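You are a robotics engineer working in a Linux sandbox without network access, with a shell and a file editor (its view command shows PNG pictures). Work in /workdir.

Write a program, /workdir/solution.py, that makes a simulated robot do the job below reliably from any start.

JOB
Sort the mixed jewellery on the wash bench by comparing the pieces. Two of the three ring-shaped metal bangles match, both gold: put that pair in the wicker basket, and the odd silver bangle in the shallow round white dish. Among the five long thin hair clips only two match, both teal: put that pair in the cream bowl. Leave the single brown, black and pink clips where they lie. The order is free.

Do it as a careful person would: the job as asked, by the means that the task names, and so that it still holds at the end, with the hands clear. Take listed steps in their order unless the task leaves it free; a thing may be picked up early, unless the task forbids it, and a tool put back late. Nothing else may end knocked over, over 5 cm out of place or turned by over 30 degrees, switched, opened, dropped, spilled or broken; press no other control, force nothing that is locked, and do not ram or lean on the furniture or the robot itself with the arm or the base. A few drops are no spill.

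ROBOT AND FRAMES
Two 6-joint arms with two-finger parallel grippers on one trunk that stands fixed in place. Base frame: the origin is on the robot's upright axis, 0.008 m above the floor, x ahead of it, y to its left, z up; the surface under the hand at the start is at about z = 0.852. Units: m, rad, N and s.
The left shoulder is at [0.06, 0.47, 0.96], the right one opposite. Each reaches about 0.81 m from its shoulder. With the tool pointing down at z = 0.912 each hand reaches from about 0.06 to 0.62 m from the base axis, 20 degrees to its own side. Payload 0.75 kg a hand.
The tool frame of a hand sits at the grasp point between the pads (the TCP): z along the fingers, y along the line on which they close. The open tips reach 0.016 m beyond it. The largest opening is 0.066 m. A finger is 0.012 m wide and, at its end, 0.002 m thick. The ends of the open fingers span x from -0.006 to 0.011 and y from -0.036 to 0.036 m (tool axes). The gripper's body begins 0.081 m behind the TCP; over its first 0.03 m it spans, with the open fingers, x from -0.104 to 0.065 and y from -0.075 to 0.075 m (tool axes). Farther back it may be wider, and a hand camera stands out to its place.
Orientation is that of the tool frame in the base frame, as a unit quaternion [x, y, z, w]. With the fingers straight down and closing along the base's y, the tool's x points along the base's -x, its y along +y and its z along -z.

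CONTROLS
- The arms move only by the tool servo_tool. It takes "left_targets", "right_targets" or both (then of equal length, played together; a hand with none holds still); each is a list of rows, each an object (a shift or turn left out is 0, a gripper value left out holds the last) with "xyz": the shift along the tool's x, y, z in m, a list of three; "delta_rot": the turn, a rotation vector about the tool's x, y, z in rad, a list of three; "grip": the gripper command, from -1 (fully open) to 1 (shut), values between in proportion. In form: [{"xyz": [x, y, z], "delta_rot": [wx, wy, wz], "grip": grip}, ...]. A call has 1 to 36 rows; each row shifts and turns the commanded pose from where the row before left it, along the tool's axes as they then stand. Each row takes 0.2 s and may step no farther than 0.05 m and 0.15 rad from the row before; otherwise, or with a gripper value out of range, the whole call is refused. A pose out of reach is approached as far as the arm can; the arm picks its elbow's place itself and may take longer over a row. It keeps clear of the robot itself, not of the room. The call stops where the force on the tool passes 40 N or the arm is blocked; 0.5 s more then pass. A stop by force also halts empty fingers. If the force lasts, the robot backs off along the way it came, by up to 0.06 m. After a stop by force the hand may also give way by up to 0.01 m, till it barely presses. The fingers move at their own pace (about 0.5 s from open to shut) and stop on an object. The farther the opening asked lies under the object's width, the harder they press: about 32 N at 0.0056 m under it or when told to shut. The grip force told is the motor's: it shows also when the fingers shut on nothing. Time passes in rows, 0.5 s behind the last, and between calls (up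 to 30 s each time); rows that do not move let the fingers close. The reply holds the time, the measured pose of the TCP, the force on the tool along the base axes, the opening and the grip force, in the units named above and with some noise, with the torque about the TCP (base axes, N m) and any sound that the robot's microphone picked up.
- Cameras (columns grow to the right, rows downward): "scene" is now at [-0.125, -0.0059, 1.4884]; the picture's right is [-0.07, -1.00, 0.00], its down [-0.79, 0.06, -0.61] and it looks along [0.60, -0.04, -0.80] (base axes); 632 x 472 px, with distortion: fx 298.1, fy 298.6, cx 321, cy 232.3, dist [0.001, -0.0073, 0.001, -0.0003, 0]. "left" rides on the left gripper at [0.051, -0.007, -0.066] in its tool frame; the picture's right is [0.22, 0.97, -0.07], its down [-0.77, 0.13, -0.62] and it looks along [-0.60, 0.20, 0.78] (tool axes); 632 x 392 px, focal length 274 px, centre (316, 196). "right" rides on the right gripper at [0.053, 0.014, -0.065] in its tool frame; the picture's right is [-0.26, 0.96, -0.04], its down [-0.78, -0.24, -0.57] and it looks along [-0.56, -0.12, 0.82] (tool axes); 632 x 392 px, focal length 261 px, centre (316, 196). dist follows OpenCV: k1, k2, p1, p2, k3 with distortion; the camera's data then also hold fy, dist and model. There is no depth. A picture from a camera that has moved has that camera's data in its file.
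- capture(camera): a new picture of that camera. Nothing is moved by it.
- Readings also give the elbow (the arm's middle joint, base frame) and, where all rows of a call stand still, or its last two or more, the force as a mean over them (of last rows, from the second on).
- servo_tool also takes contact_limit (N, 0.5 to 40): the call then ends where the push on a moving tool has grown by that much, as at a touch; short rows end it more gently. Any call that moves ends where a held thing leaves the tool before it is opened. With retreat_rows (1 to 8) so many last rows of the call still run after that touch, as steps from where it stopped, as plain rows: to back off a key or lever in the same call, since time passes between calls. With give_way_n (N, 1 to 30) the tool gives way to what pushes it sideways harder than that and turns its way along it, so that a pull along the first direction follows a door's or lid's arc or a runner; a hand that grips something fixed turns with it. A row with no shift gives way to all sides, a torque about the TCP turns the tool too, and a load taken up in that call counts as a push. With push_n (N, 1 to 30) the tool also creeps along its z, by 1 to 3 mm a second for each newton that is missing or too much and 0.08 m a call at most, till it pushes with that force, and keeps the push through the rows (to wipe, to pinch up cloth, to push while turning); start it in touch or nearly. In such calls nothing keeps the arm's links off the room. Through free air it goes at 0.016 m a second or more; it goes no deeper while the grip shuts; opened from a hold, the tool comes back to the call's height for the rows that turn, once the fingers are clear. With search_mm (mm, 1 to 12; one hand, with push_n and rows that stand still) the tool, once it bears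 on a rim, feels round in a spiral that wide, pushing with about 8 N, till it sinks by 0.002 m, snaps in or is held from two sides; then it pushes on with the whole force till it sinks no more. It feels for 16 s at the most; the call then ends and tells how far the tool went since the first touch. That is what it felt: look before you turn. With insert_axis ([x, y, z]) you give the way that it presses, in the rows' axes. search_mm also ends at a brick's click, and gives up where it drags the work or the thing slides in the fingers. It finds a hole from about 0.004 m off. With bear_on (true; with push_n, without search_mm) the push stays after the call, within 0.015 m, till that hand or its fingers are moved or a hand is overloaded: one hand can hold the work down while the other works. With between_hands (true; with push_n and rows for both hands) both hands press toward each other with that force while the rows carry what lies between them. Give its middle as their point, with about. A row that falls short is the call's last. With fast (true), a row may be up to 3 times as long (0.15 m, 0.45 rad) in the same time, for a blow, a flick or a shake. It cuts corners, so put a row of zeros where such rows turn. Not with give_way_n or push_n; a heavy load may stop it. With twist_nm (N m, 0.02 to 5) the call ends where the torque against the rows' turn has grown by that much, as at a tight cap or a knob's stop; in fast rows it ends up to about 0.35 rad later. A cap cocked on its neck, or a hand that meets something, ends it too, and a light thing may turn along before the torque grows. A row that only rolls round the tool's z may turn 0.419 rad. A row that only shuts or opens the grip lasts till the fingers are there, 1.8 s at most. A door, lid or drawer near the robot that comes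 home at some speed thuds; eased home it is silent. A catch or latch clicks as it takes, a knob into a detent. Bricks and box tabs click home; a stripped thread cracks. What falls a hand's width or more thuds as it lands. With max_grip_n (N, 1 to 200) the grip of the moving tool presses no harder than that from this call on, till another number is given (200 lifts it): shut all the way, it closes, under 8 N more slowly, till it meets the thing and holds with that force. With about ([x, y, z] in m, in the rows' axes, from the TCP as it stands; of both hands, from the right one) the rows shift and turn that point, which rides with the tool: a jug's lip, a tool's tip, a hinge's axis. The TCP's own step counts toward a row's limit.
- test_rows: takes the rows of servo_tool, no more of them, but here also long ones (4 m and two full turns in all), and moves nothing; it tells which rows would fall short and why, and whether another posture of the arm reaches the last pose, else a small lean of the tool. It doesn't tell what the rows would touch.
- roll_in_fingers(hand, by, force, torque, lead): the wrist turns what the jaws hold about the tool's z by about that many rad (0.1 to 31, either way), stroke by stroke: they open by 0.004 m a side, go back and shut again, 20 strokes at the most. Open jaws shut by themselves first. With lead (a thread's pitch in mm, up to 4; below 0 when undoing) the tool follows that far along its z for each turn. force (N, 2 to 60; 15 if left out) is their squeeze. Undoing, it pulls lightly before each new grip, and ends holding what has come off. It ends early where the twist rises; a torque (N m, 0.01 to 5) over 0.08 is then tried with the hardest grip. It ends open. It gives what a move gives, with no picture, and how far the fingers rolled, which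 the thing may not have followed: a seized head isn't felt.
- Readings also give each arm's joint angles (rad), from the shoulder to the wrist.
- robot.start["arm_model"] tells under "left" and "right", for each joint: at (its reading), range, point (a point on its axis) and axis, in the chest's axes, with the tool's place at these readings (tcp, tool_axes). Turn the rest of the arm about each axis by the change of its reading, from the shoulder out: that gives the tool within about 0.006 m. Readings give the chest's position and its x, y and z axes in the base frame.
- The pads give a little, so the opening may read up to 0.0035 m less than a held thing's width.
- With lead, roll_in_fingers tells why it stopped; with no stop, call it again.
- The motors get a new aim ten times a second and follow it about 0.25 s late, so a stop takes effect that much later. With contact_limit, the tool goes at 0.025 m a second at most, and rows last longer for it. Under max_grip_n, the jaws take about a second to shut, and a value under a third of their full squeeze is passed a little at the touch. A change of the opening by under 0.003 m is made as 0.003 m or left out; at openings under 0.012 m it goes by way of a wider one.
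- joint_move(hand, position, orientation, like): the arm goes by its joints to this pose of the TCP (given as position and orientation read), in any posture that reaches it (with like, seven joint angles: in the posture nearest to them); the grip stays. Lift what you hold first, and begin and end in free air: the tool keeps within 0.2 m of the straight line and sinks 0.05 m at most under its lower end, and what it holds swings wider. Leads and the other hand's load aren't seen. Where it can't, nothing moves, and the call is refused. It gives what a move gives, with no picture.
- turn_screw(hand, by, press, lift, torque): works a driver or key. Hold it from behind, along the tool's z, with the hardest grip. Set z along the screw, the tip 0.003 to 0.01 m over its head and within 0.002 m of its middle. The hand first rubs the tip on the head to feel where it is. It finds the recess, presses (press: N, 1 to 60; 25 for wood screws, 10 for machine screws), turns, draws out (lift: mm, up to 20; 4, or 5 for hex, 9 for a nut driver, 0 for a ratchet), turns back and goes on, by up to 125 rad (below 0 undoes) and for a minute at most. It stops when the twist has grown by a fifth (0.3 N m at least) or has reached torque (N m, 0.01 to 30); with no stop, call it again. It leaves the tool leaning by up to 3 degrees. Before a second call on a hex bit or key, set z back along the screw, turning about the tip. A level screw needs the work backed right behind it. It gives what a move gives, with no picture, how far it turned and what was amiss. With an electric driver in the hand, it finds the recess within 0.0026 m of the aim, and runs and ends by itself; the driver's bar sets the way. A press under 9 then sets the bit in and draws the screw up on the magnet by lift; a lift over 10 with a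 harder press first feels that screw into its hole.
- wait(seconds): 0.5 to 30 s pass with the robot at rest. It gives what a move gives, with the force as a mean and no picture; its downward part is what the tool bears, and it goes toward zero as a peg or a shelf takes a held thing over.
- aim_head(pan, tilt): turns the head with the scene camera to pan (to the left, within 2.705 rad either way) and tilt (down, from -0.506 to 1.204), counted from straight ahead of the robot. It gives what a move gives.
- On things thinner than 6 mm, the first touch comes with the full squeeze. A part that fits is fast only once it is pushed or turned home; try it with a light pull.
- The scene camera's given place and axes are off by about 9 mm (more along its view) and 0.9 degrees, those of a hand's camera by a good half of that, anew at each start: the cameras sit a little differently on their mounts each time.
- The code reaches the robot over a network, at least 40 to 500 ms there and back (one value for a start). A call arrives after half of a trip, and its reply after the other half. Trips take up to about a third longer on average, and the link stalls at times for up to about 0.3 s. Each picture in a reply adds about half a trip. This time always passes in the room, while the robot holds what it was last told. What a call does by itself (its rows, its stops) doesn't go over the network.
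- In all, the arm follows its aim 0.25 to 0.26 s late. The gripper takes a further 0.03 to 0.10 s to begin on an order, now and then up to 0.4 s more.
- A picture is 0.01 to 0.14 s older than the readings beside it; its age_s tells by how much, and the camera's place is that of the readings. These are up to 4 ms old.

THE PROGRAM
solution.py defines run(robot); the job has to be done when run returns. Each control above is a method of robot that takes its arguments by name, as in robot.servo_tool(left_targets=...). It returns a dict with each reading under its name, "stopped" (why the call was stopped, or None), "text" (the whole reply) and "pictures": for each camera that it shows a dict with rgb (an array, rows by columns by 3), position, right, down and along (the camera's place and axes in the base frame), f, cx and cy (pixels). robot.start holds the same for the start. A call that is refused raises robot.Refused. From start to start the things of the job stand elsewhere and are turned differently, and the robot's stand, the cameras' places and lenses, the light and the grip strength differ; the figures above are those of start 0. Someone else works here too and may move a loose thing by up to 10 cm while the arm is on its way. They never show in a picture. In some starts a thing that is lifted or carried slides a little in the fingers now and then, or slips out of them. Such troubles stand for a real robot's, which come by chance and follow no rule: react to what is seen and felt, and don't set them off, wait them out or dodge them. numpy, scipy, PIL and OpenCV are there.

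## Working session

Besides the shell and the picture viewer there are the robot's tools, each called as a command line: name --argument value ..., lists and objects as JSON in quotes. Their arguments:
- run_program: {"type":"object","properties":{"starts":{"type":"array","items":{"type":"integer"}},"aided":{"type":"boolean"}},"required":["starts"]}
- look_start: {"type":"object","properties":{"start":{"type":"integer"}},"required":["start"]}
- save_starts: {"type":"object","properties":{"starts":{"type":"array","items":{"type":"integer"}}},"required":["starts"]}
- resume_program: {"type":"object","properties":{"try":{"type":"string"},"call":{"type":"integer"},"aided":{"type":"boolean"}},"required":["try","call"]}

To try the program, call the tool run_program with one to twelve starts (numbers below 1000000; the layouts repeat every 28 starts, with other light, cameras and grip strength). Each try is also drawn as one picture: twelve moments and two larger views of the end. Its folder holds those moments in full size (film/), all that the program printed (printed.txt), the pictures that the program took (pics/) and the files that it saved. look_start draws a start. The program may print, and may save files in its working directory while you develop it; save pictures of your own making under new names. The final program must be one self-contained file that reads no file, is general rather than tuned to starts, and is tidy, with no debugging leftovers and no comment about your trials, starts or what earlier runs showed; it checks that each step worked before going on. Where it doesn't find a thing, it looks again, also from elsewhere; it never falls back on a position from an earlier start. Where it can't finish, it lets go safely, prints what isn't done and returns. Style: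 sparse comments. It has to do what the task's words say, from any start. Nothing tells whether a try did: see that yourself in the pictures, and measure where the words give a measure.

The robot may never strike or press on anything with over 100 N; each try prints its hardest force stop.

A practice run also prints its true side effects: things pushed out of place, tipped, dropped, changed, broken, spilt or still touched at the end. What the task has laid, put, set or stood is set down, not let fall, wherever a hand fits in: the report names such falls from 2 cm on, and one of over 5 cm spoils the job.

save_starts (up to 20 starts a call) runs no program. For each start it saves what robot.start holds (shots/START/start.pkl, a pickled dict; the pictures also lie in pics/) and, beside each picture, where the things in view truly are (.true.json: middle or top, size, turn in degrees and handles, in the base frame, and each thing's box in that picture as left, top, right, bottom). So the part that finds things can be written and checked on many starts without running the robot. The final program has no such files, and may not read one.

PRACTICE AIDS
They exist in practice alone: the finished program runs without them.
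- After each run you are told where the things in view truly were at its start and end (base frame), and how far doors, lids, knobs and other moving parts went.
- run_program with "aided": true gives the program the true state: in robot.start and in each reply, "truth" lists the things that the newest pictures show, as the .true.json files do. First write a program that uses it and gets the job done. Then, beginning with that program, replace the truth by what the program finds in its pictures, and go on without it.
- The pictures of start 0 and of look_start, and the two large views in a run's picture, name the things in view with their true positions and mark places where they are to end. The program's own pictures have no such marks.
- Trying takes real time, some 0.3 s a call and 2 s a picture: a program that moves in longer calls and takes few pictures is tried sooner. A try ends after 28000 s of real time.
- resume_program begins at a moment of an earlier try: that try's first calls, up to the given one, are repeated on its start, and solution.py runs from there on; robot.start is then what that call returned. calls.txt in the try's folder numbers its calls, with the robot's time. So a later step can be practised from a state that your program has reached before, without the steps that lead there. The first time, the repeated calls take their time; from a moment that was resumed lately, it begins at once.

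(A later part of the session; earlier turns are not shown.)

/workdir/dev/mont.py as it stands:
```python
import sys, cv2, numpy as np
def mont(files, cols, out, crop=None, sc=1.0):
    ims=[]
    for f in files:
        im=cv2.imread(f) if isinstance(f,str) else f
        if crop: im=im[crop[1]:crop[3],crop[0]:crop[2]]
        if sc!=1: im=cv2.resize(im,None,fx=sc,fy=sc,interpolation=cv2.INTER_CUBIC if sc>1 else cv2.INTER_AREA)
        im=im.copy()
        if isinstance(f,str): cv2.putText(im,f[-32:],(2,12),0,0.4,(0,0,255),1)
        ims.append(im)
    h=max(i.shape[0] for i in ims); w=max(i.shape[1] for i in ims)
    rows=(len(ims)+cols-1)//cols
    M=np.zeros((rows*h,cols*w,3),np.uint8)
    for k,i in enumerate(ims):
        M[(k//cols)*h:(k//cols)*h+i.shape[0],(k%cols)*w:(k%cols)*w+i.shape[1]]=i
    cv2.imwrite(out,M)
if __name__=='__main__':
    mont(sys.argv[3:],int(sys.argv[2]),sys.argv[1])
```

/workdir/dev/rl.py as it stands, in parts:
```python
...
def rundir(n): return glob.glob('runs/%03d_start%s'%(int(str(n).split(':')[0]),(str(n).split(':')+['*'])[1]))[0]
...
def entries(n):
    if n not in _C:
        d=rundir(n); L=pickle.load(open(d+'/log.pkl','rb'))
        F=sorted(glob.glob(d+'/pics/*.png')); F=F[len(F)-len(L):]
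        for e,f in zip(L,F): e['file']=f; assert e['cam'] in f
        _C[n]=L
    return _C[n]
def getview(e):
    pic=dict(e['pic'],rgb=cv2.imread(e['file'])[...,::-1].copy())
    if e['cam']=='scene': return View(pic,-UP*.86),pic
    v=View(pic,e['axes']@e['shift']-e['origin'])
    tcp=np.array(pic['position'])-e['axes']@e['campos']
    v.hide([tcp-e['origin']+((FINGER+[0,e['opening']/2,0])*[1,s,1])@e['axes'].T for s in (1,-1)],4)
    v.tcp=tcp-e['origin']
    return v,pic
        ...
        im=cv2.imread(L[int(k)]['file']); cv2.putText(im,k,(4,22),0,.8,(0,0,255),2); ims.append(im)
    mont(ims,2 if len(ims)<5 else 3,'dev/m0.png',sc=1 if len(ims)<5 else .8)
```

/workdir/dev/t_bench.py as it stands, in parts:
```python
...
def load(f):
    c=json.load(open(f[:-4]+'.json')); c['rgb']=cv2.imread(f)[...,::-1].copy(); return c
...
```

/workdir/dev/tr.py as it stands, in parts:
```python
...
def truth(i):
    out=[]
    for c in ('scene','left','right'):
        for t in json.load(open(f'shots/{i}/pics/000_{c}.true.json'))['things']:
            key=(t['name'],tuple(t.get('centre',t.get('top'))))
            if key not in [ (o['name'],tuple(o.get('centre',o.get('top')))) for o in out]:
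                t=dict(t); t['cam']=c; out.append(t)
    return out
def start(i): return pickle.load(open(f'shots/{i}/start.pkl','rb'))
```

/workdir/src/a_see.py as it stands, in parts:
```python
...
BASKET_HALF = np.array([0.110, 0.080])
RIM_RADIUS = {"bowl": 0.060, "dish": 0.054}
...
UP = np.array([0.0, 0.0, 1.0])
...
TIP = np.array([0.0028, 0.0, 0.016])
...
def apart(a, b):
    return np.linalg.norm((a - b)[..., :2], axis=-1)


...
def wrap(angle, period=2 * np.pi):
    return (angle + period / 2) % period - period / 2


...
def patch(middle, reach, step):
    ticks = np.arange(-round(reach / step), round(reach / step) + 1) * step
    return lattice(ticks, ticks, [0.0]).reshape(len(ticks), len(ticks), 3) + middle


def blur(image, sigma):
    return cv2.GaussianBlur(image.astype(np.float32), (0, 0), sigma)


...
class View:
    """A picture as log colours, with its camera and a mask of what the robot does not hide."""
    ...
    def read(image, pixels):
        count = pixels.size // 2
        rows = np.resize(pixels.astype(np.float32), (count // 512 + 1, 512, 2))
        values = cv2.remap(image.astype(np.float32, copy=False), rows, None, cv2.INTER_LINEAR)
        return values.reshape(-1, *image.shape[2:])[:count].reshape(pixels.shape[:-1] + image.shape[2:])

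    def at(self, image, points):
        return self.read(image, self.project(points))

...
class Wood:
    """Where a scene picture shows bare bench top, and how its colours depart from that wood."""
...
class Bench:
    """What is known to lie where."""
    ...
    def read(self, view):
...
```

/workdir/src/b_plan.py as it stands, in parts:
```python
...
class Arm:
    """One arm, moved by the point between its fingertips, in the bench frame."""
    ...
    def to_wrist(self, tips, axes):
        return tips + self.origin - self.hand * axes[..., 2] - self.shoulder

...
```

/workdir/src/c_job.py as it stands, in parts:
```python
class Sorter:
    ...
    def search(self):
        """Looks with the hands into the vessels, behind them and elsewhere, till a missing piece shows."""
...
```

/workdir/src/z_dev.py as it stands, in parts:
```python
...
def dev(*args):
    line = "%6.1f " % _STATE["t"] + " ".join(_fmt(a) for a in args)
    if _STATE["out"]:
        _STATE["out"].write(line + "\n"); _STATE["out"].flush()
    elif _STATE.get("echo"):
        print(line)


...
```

```bash
cd /workdir && cat > dev/t_cal.py <<'E'
import sys; sys.path[:0]=['dev']
from rl import *; from tr import *
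NM={'basket':'guest basket','bowl':'salts bowl','dish':'spare soap dish'}
def jac(c,p):
    r=p-c
    return ((np.eye(3)-np.outer(r,UP)/r[2])@np.hstack([np.diag([.01,.01,.016]),.014*np.cross(np.eye(3),r).T]))[:2]
def ev(name,v,T):
    b=Bench(); b.read(v); A=[];y=[]
    for p in b.loose:
        c=[t for t in T if t['name']==('hair clip' if p.kind=='teal' else 'bangle') and apart(np.array(t['centre']),p.pos)<.05]
        if c:
            t=min(c,key=lambda t:apart(np.array(t['centre']),p.pos)); A.append(jac(v.pos,p.pos)); y.append((t['centre']-p.pos)[:2])
    A=np.vstack(A);y=np.hstack(y); w=np.linalg.solve(A.T@A+.003**2*np.eye(6),A.T@y)
    s='%s n%d res %.1f'%(name,len(y)//2,1000*np.abs(A@w-y).max())
    for k,ves in b.vessels.items():
        t=[t for t in T if t['name']==NM[k]]
        if not t: continue
        t=t[0]; e=ves.pos[:2]+jac(v.pos,ves.pos)@w-t.get('top',t.get('centre'))[:2]
        s+=' | %s %s s%.2f k%.2f'%(k,np.round(e*1000).astype(int),ves.score,ves.scale)+(' y%d'%np.degrees(wrap(ves.yaw-np.radians(t['yaw']),np.pi)) if k=='basket' else '')
    print(s)
if __name__=='__main__':
  for n in sys.argv[1:]:
    if ':' in n:
        e=[e for e in entries(n) if e['cam']=='scene'][0]; ev(n,getview(e)[0],e['truth'])
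    else: ev(n,View(start(n)['pictures']['scene'],-UP*.86),truth(n))
E
python3 dev/t_cal.py 7:0 8:1 8:2 8:3 8:6 $(seq 0 27)
```

```text
7:0 n5 res 1.4 | bowl [-1  1] s0.89 k1.02 | dish [ 0 -1] s0.90 k1.00 | basket [-2  0] s0.73 k1.00 y0
8:1 n5 res 1.9 | bowl [0 0] s0.92 k1.07 | dish [0 0] s0.97 k1.09 | basket [-46 -13] s0.40 k0.98 y89
8:2 n5 res 1.6 | bowl [-1  0] s0.95 k1.03 | dish [-3  1] s0.97 k1.05 | basket [-4 -1] s0.74 k1.08 y1
8:3 n5 res 1.9 | bowl [-1  0] s0.94 k1.07 | dish [ 0 -1] s0.96 k1.04 | basket [-3 -2] s0.69 k1.10 y0
8:6 n5 res 2.3 | bowl [-4  0] s0.96 k0.98 | dish [-4  1] s0.99 k1.04 | basket [ 0 -1] s0.58 k0.99 y1
0 n5 res 0.8 | basket [-3  1] s0.79 k1.00 y0
1 n4 res 1.6 | basket [ 43 -28] s0.41 k0.99 y88
2 n3 res 1.8 | bowl [ 0 -1] s0.99 k1.04 | dish [-2 -5] s0.90 k1.01 | basket [-4 -6] s0.71 k1.06 y-1
3 n4 res 1.4 | bowl [-1  0] s0.98 k1.07 | dish [-1 -2] s0.96 k1.04 | basket [-3 -2] s0.71 k1.10 y0
4 n5 res 2.4 | bowl [-3  0] s0.94 k1.03 | dish [-3 -3] s0.98 k1.01 | basket [-6  6] s0.67 k1.02 y0
5 n5 res 2.6 | basket [-91 -22] s0.43 k0.99 y-88
6 n4 res 1.8 | basket [-1 -1] s0.54 k0.99 y3
7 n5 res 32.9 | bowl [-15  -3] s0.97 k1.00 | dish [-10  -9] s0.98 k0.98 | basket [-8 -2] s0.83 k1.04 y0
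8 n3 res 0.8 | bowl [-3 -1] s0.99 k1.03 | dish [0 0] s0.99 k1.07 | basket [-7 -9] s0.65 k1.08 y0
9 n4 res 2.1 | basket [ -4 -10] s0.59 k1.05 y-1
10 n2 res 0.2 | bowl [-4  4] s0.83 k1.12 | dish [ 34 332] s0.70 k1.17 | basket [-1  0] s0.72 k1.04 y0
11 n4 res 1.8 | bowl [ 1 -2] s0.95 k1.15 | dish [-1 -5] s0.88 k1.05 | basket [-8  4] s0.52 k1.01 y0
12 n5 res 1.7 | bowl [-1  0] s0.97 k1.03 | dish [-3 -2] s0.97 k1.02 | basket [-8 -8] s0.68 k1.00 y0
13 n3 res 1.0 | basket [-27 -20] s0.69 k0.93 y-1
14 n5 res 2.0 | bowl [ 0 -3] s0.99 k1.09 | dish [-1 -1] s0.98 k1.06 | basket [-8  4] s0.77 k0.94 y0
15 n3 res 0.9 | basket [-9  5] s0.84 k1.01 y0
16 n4 res 2.2 | bowl [0 1] s0.98 k1.10 | dish [-2 -1] s0.98 k1.06 | basket [-8 -2] s0.85 k1.09 y0
17 n4 res 2.7 | bowl [-9  2] s0.97 k0.97 | dish [-5 -1] s0.98 k1.04 | basket [-3 -5] s0.70 k1.07 y1
18 n5 res 3.6 | bowl [-2  0] s0.83 k1.07 | dish [-2 -1] s0.95 k1.01 | basket [-15  -9] s0.58 k1.08 y0
19 n4 res 0.8 | basket [-6 -7] s0.55 k1.03 y0
20 n2 res 0.7 | bowl [-5  1] s0.97 k1.02 | dish [0 4] s0.91 k1.06 | basket [-3  1] s0.71 k1.04 y1
21 n4 res 1.5 | bowl [-4  1] s0.97 k0.98 | dish [-4 -6] s0.96 k0.98 | basket [-2  1] s0.70 k0.98 y1
22 n4 res 0.5 | bowl [-5  2] s0.96 k0.98 | dish [  0 -13] s0.62 k0.90 | basket [-4  0] s0.67 k1.06 y1
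23 n5 res 2.1 | bowl [-3  1] s0.96 k1.08 | dish [ 0 -2] s0.98 k1.07 | basket [20 -6] s0.67 k1.02 y0
24 n4 res 1.3 | bowl [-4  1] s0.98 k1.02 | dish [-3 -2] s0.98 k1.01 | basket [-14  -8] s0.26 k1.06 y1
25 n3 res 2.6 | bowl [-1 -1] s0.89 k1.07 | dish [-1 -3] s0.95 k1.04 | basket [-7  0] s0.77 k1.02 y0
26 n4 res 1.7 | bowl [ 0 -4] s0.94 k1.11 | dish [-2 -2] s0.98 k1.02 | basket [-2 -3] s0.70 k1.02 y-1
27 n5 res 2.7 | bowl [1 0] s0.98 k1.10 | dish [-3  2] s0.85 k1.07 | basket [-1  0] s0.70 k1.06 y1
```

```bash
cd /workdir && cat > dev/t_bask2.py <<'E'
import sys; sys.path[:0]=['dev']
from rl import *; from tr import *
ims=[]
for n in sys.argv[1:]:
    if ':' in n: e=[e for e in entries(n) if e['cam']=='scene'][0]; v,pic=getview(e)
    else: pic=start(n)['pictures']['scene']; v=View(pic,-UP*.86)
    w=Wood(v); P=patch(np.array([.40,.07,.025]),.2,.0013)[::-1,::-1]
    f=lambda a,lo,hi: cv2.applyColorMap(np.clip((v.at(a,P)-lo)/(hi-lo)*255,0,255).astype('u1'),cv2.COLORMAP_JET)
    wicker = np.clip(np.minimum((w.rough - 0.7) / 0.3, (0.08 - blur(w.cool, 1.5)) / 0.06), -1, 1)
    ims+=[np.ascontiguousarray(v.at(pic['rgb'],P).astype('u1')[...,::-1]),f(w.rough,-.5,2.5),f(w.cool,-.5,.5),f(w.green-.5*w.cool,-.4,.4),f(wicker,-1,1)]
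mont(ims,5,'dev/m0.png')
E
python3 dev/t_bask2.py 8:1 8:6 7:0 24
```

```text
(no output)
```

View /workdir/dev/m0.png

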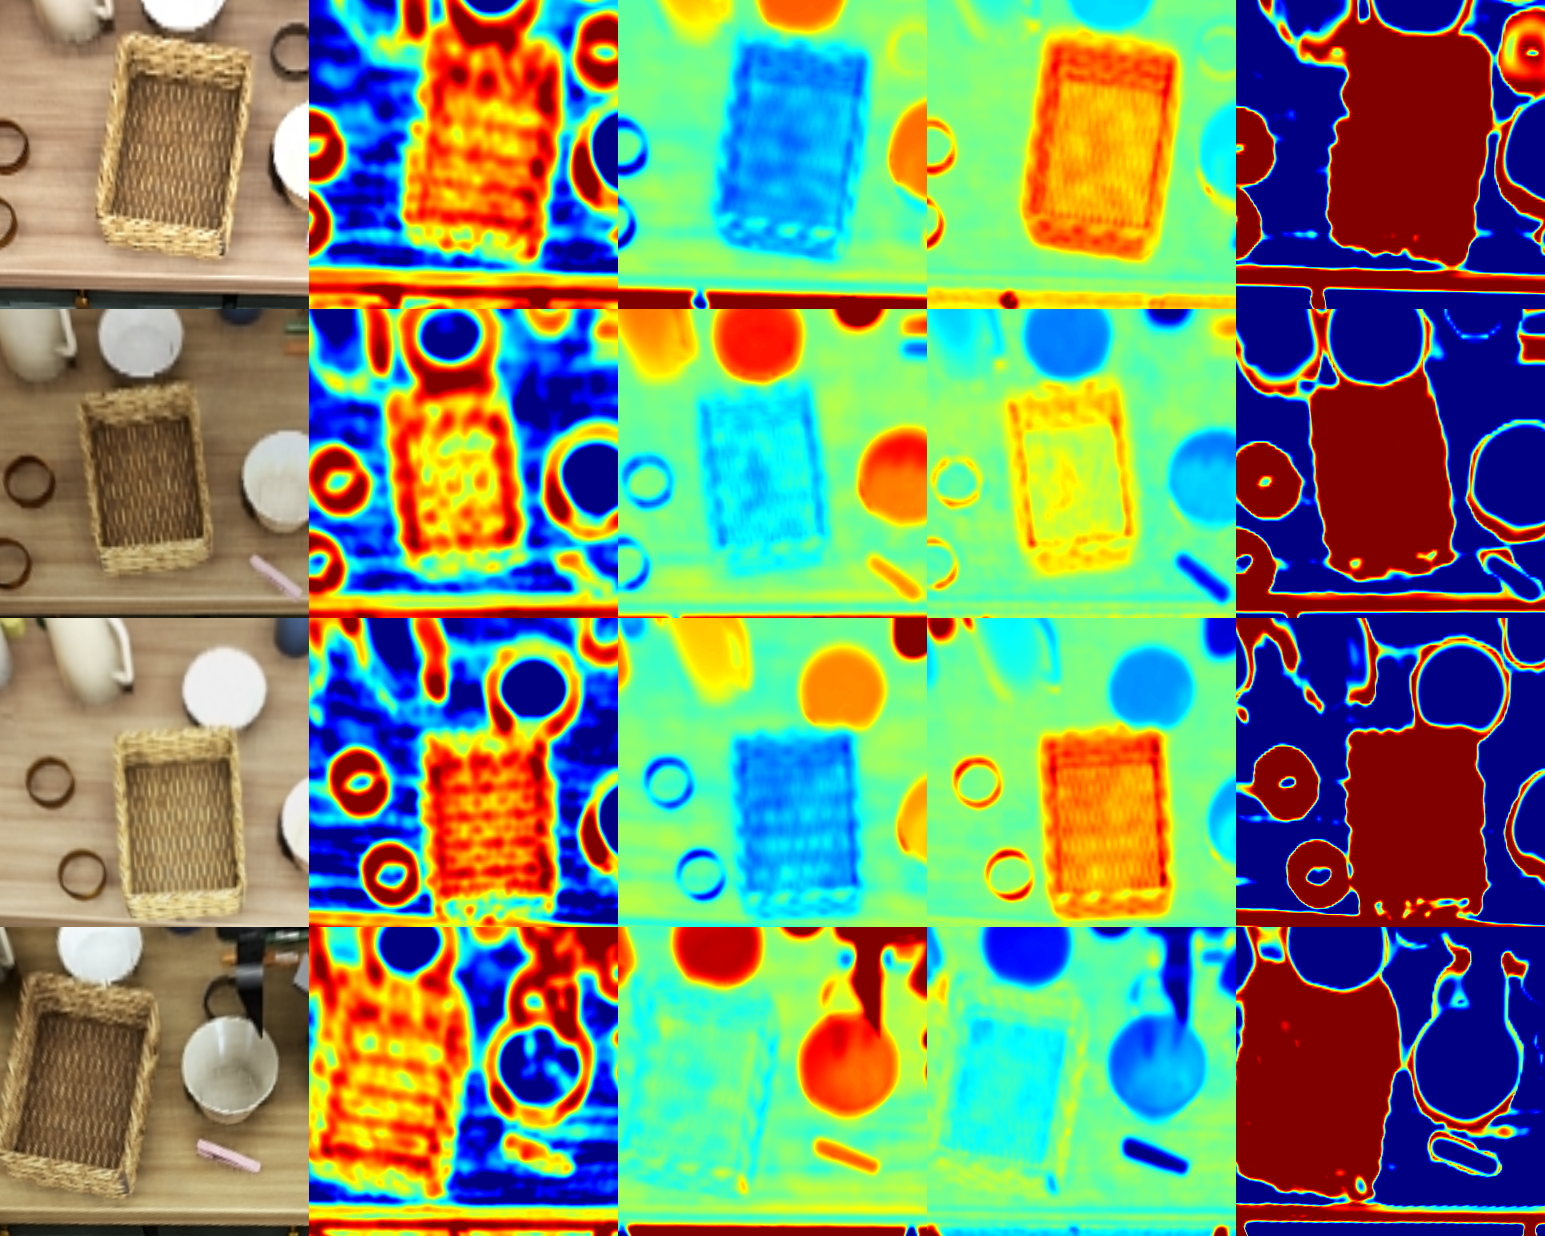

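```bash
cd /workdir && cat > dev/forces.py <<'E'
import sys,re,glob,numpy as np
for d in sys.argv[1:]:
    L=[]
    for l in open(d+'/dev.txt'):
        m=re.search(r'F \[(.*?)\]',l)
        if m: L.append((np.linalg.norm([float(x) for x in m.group(1).split(',')]),l.strip()[:130]))
    print(d); [print('  %.0f'%f,l) for f,l in sorted(L)[::-1][:2]]
E
python3 dev/forces.py runs/008_*; grep -h 'confirm <teal\|search' runs/008_start2/dev.txt | head -5| cut -c1-200; grep -h ' grasp\|release\|touch\| set \| rim' runs/008_start3/dev.txt | cut -c1-130 | awk '$1>80'; grep -h 'pic.*right' runs/008_start2/dev.txt | awk '$1>140 && $1<200' | cut -c1-25
```

```text
runs/008_start1
  38 493.7     . r 5 [0.5857 0.0595 0.91  ] lag [-1.  -0.3  6.8] F [-29.0, -25.1, -2.7] 0.0035 elb 0.501
  38 450.7     . r 1 [0.5872 0.0517 0.919 ] lag [-1.9  1.4  5.5] F [-27.5, -25.9, -2.5] 0.007 elb 0.744
runs/008_start2
  37 183.3     . r 1 [0.5746 0.0113 0.9041] lag [-1.5 -2.3 -1.7] F [-27.4, -25.0, -3.8] 0.0067 elb 0.651
  34 182.5     . r 4 [0.5714 0.0082 0.9039] lag [-2.3 -2.7 -1.9] F [-25.4, -22.8, -4.8] 0.0067 elb 0.71
runs/008_start3
  36 209.0     . r 14 [ 0.3672 -0.0664  0.9863] lag [-0. -2.  3.] F [-20.7, -27.4, -10.7] 0.0118 elb 0.579
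  35 131.5     . r 14 [ 0.3615 -0.0615  0.9866] lag [-0.5 -0.5  3.7] F [-19.5, -26.3, -11.4] 0.0118 elb 0.585
runs/008_start6
  32 197.3     . r 4 [0.5859 0.0509 0.9082] lag [-0.6 -0.9  0.4] F [-18.9, -25.8, 1.3] 0.006 elb 0.667
  27 199.2     . r 1 [0.5797 0.0502 0.8917] lag [  1.4  -2.3 -15.9] F [15.4, 21.6, -0.6] 0.006 elb 0.703
 118.4 confirm <teal 0.358,-0.142,0.026 y58 k1.00 s0.67 t-0.01>
 157.5 confirm <teal 0.351,-0.150,0.026 y146 k1.00 s0.53 t-0.00>
 201.3 search [ 0.3467 -0.1507  0.    ] <teal 0.348,-0.153,0.026 y147 k1.00 s0.76 t-0.01>
 204.1 search [ 0.4567 -0.1507  0.    ] <teal 0.346,-0.158,0.026 y56 k1.00 s0.54 t-0.01>
 210.3 search [0.3524 0.0848 0.    ] <gold 0.320,0.074,0.002 y0 k1.00 s0.70 t-0.33> <silver 0.406,0.056,0.005 y0 k1.00 s0.64 t-0.01>
  85.2 grasp <teal 0.392,-0.204,0.000 y93 k1.00 s0.72 t-0.08> right -10 0 0.032 0.6418 bowl
  89.7 grasp <teal 0.392,-0.204,0.000 y96 k1.00 s0.72 t-0.08> right -10 0 0.032 0.6308 bowl
 100.7 touch True [0.0006 0.     0.001 ]
 103.8 release 0.4754 [0.    0.    0.028] [10.  0.]
 105.7 rim <bowl 0.351,-0.076,0.000 y0 k1.02 s0.83 t-0.05>
 108.0 rim
 112.8 release 0.4757 [0.    0.    0.028] [10.  0.]
 117.0 rim
 120.0 release 0.4757 [0.    0.    0.028] [10.  0.]
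 124.3 rim
 127.2 release 0.4758 [0.    0.    0.028] [10.  0.]
 131.5 rim
 134.4 release 0.08646 [0.    0.    0.002] [10.  0.]
 149.2 set True [ 0.0012 -0.0007 -0.0022] 0.0118
 155.9 grasp <teal 0.442,-0.186,0.000 y73 k1.00 s0.77 t-0.09> right -10 0 0.032 0.5864 bowl
 170.5 touch True [0.0007 0.0003 0.0004]
 173.6 release 0.4575 [0.    0.    0.028] [10.  0.]
 175.7 rim <bowl 0.350,-0.076,0.000 y0 k1.02 s0.83 t-0.04>
 178.0 rim
 182.6 release 0.4758 [0.    0.    0.028] [10.  0.]
 186.9 rim <bowl 0.348,-0.072,0.000 y0 k1.01 s0.84 t-0.07>
 189.2 rim
 193.9 release 0.3954 [0.    0.    0.028] [10.  0.]
 198.2 rim <bowl 0.349,-0.071,0.000 y0 k1.03 s0.82 t-0.07>
 199.7 rim
 204.5 release 0.3954 [0.    0.    0.028] [10.  0.]
 209.0 rim <bowl 0.349,-0.072,0.000 y0 k1.03 s0.80 t-0.01>
 210.5 rim <bowl 0.352,-0.073,0.000 y0 k1.02 s0.59 t-0.11>
 215.2 set False [0.0003 0.0002 0.    ] 0.0118
 222.8 grasp <teal 0.332,-0.162,0.000 y14 k1.00 s0.73 t-0.09> right 10 16 0.032 4.43 bowl
 239.8 touch True [0.0001 0.0002 0.0001]
 243.0 release 2.585 [-0.0055 -0.0095  0.028 ] [-10.   0.]
 247.2 rim <bowl 0.342,-0.071,0.000 y0 k1.09 s0.53 t-0.09>
 248.7 rim
 255.0 release 2.582 [-0.0055 -0.0095  0.028 ] [-10.   0.]
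 260.4 rim <bowl 0.355,-0.073,0.000 y0 k1.03 s0.60 t-0.06>
 261.9 rim
 268.3 release 2.585 [-0.0055 -0.0095  0.028 ] [-10.   0.]
 273.6 rim <bowl 0.342,-0.070,0.000 y0 k1.09 s0.55 t-0.09>
 275.1 rim <bowl 0.354,-0.074,0.000 y0 k1.06 s0.49 t-0.19>
 282.1 set False [ 0.0003 -0.0002 -0.0007] 0.0118
 291.4 grasp <silver 0.486,-0.090,0.000 y0 k1.00 s0.87 t-0.13> left 41 -8 0.026 4.365 dish
 310.5 touch True [ 0.0016 -0.0017  0.0003]
 313.7 release 2.431 [0.     0.     0.0145] [-32.6386   8.    ]
 315.5 rim <dish 0.569,0.065,0.000 y0 k1.05 s0.63 t-0.23>
 317.8 rim
 322.7 release 2.447 [0.     0.     0.0145] [-32.6386   8.    ]
 327.6 rim <dish 0.561,0.059,0.000 y0 k1.05 s0.53 t-0.31>
 330.0 rim <dish 0.557,0.068,0.000 y0 k0.91 s0.50 t-0.32>
 337.3 set False [ 0.0011 -0.0008  0.0005] 0.0038
 143.0   pic 34 right {cl
 145.1   pic 35 right {cl
 147.3   pic 36 right {cl
 157.5   pic 37 right {cl
 165.0   pic 39 right {ng
 167.4   pic 40 right {ng
 168.3   pic 41 right {ng
 178.6   pic 42 right {ng
 181.0   pic 43 right {ng
 183.3   pic 44 right {ng
 194.0   pic 45 right {ng
```

```bash
cd /workdir && cat > dev/forces2.py <<'E'
import sys,re; sys.path[:0]=['dev']
from rl import *; from tr import *
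class R: pass
r=R(); r.start=start(0); arms={s:Arm(r,s,np.zeros(3)) for s in ('left','right')}
for n in sys.argv[1:]:
    M=pickle.load(open(rundir(n)+'/moves.pkl','rb'))
    F=[(np.array([float(x) for x in m.group(1).split(',')]),float(m.group(2))) for l in open(rundir(n)+'/dev.txt') for m in [re.search(r'F \[(.*?)\].*elb (\S+)',l)] if m]
    for side,a in arms.items():
        D=[]
        for (t,h,p,q,*_),(f,el) in zip(M,F):
            if h!=side: continue
            Rm=Rotation.from_quat(q).as_matrix(); w=a.to_wrist(p+Rm@TIP,Rm); D.append((a.span-np.linalg.norm(w),np.linalg.norm(f),el))
        D=np.array(D); s=''
        for lo,hi in zip([-10,10,15,20,30,40,50,70,100],[10,15,20,30,40,50,70,100,200]):
            k=(D[:,0]*1000>=lo)&(D[:,0]*1000<hi)
            s+=' %d:%s'%(lo,'%.0f(e%.1f)'%(D[k,1].max(),D[k,2].mean()) if k.any() else '-')
        print(n,side[0],s)
E
python3 dev/forces2.py 8:1 8:2 8:3 8:6; python3 dev/rl.py 8:2 35 36 37 43 44 45; grep -h ' \. ' runs/008_start2/dev.txt | awk '$1>179 && $1<194' | cut -c1-120
```

```text
8:1 l  -10:- 10:37(e0.6) 15:- 20:35(e0.7) 30:34(e0.9) 40:35(e1.0) 50:28(e1.0) 70:23(e1.2) 100:20(e1.7)
8:1 r  -10:38(e0.5) 10:- 15:38(e0.7) 20:38(e0.8) 30:30(e0.9) 40:34(e1.0) 50:30(e1.0) 70:28(e1.3) 100:21(e1.5)
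8:2 l  -10:- 10:- 15:- 20:- 30:30(e0.9) 40:26(e0.9) 50:- 70:24(e1.3) 100:21(e1.6)
8:2 r  -10:- 10:- 15:37(e0.7) 20:34(e0.7) 30:- 40:27(e0.9) 50:25(e1.1) 70:22(e1.2) 100:20(e1.6)
8:3 l  -10:- 10:- 15:32(e0.6) 20:30(e0.7) 30:30(e0.9) 40:27(e0.9) 50:29(e1.1) 70:20(e1.3) 100:22(e1.6)
8:3 r  -10:32(e0.4) 10:36(e0.6) 15:34(e0.6) 20:- 30:- 40:33(e1.0) 50:21(e1.0) 70:24(e1.2) 100:18(e1.5)
8:6 l  -10:- 10:- 15:- 20:- 30:- 40:26(e1.0) 50:7(e1.1) 70:22(e1.2) 100:16(e1.6)
8:6 r  -10:- 10:- 15:32(e0.7) 20:27(e0.7) 30:- 40:- 50:26(e1.1) 70:21(e1.3) 100:17(e1.6)
 181.0     . r 8 [ 0.5226 -0.0208  0.9529] lag [-1.9 -4.8 -1. ] F [-17.5, -17.6, -4.9] 0.0067 elb 1.098 
 182.5     . r 4 [0.5714 0.0082 0.9039] lag [-2.3 -2.7 -1.9] F [-25.4, -22.8, -4.8] 0.0067 elb 0.71 
 183.3     . r 1 [0.5746 0.0113 0.9041] lag [-1.5 -2.3 -1.7] F [-27.4, -25.0, -3.8] 0.0067 elb 0.651 
 184.4     . r 1 [0.5729 0.0114 0.9003] lag [ 1.6 -2.2 -5.5] F [13.8, 12.9, 4.3] 0.0067 elb 0.661 
 185.1     . r 1 [0.5685 0.0107 0.8879] lag [  0.5  -2.8 -17.8] F [22.1, 20.5, 0.5] 0.0067 elb 0.696 
 185.9     . r 1 [0.5687 0.0122 0.8928] lag [ -0.6  -2.2 -12.9] F [-16.0, -15.7, -4.9] 0.0067 elb 0.682 
 186.7     . r 1 [0.5687 0.0125 0.8865] lag [ -1.3  -1.5 -11.2] F [17.0, 17.3, 3.0] 0.0067 elb 0.705 
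 187.4     . r 1 [0.5696 0.013  0.8872] lag [-1.1 -0.4 -6.8] F [3.1, 3.3, 1.7] 0.0067 elb 0.705 
 188.2     . r 1 [0.5706 0.014  0.8883] lag [-0.2  0.5 -1.4] F [10.5, 10.3, 4.8] 0.0067 elb 0.705 
 189.1     . r 1 [0.5696 0.0124 0.889 ] lag [-1.1 -1.  -8.6] F [-19.1, -18.1, -3.6] 0.0067 elb 0.698 
 190.5     . r 3 [0.5696 0.0124 0.889 ] lag [-1.1 -1.  -8.6] F [-1.9, -1.3, -1.6] 0.0138 elb 0.698 
 192.4     . r 6 [ 0.5373 -0.0182  0.9614] lag [  3.   -0.1 -22.1] F [19.4, 17.7, 0.0] 0.0138 elb 0.93 
```

View /workdir/dev/m0.png

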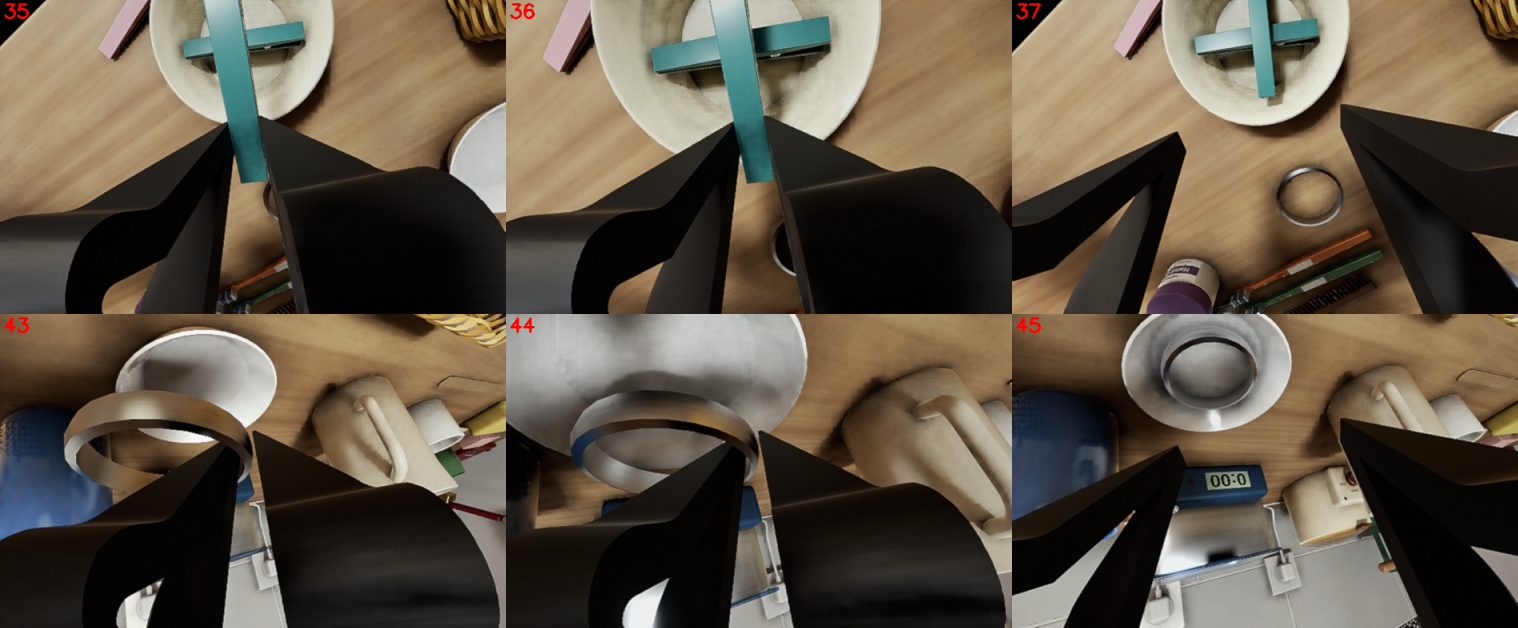

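```bash
cd /workdir && cat > dev/t_rim.py <<'E'
import sys; sys.path[:0]=['dev']
from rl import *; from tr import *
NM={'basket':'guest basket','bowl':'salts bowl','dish':'spare soap dish'}
if sys.argv[1]=='size':
  for i in range(28):
    b=Bench(); b.read(View(start(i)['pictures']['scene'],-UP*.86)); s=''
    for k in b.vessels:
        t=[t for t in truth(i) if t['name']==NM[k] and 'centre' in t]
        if t and b.vessels[k].score>.65: s+=' %s %s seen %.3f'%(k,t[0]['size'],2*b.vessels[k].scale*RIM_RADIUS.get(k,BASKET_HALF[0]))
    print(i,s)
E
python3 dev/t_rim.py size; python3 - <<'E'
import sys,os; os.chdir('/workdir'); sys.path[:0]=['dev']
from rl import *
ims=[]
for n,k in (('8:2',37),('8:2',47),('8:1',39),('7:0',32)):
    e=entries(n)[k]; v,pic=getview(e)
    t=[t for t in e['truth'] if t['name']=='salts bowl'][0]; p=np.r_[t.get('top',t.get('centre'))[:2]-e['origin'][:2],.026]
    P=patch(p,.08,.0005); ims+=[np.ascontiguousarray(v.at(pic['rgb'],P).astype('u1')[...,::-1]),np.dstack([(v.at(v.teal*v.seen*.7+.3*v.seen,P)*255).astype('u1')]*3)]
mont(ims,4,'dev/m0.png')
E
```

```text
0  basket [0.217, 0.158, 0.049] seen 0.220
1 
2  bowl [0.121, 0.117, 0.051] seen 0.125 basket [0.227, 0.165, 0.052] seen 0.234
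3  bowl [0.125, 0.121, 0.053] seen 0.128 basket [0.228, 0.166, 0.052] seen 0.241
4  bowl [0.121, 0.118, 0.052] seen 0.124 basket [0.224, 0.163, 0.051] seen 0.224
5 
6 
7  bowl [0.123, 0.12, 0.053] seen 0.120 basket [0.227, 0.165, 0.052] seen 0.229
8  bowl [0.118, 0.115, 0.05] seen 0.124
9 
10  bowl [0.128, 0.125, 0.055] seen 0.135 basket [0.218, 0.159, 0.05] seen 0.229
11  bowl [0.13, 0.127, 0.055] seen 0.137
12  bowl [0.122, 0.119, 0.052] seen 0.124 basket [0.218, 0.159, 0.05] seen 0.220
13  basket [0.234, 0.17, 0.053] seen 0.204
14  bowl [0.125, 0.122, 0.054] seen 0.131
15  basket [0.216, 0.157, 0.049] seen 0.222
16  bowl [0.127, 0.124, 0.054] seen 0.132 basket [0.226, 0.164, 0.051] seen 0.239
17  bowl [0.112, 0.109, 0.048] seen 0.116
18  bowl [0.125, 0.121, 0.053] seen 0.128
19 
20  bowl [0.119, 0.116, 0.051] seen 0.123 basket [0.212, 0.154, 0.048] seen 0.229
21  bowl [0.119, 0.116, 0.051] seen 0.117 basket [0.209, 0.152, 0.047] seen 0.216
22  bowl [0.113, 0.11, 0.048] seen 0.117 basket [0.22, 0.16, 0.05] seen 0.232
23  bowl [0.123, 0.12, 0.052] seen 0.129 basket [0.233, 0.17, 0.053] seen 0.225
24  bowl [0.121, 0.118, 0.052] seen 0.123
25  bowl [0.124, 0.121, 0.053] seen 0.128 basket [0.211, 0.153, 0.048] seen 0.224
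26  bowl [0.13, 0.126, 0.055] seen 0.133 basket [0.214, 0.156, 0.049] seen 0.224
27  bowl [0.129, 0.126, 0.055] seen 0.132 basket [0.22, 0.16, 0.05] seen 0.232
```

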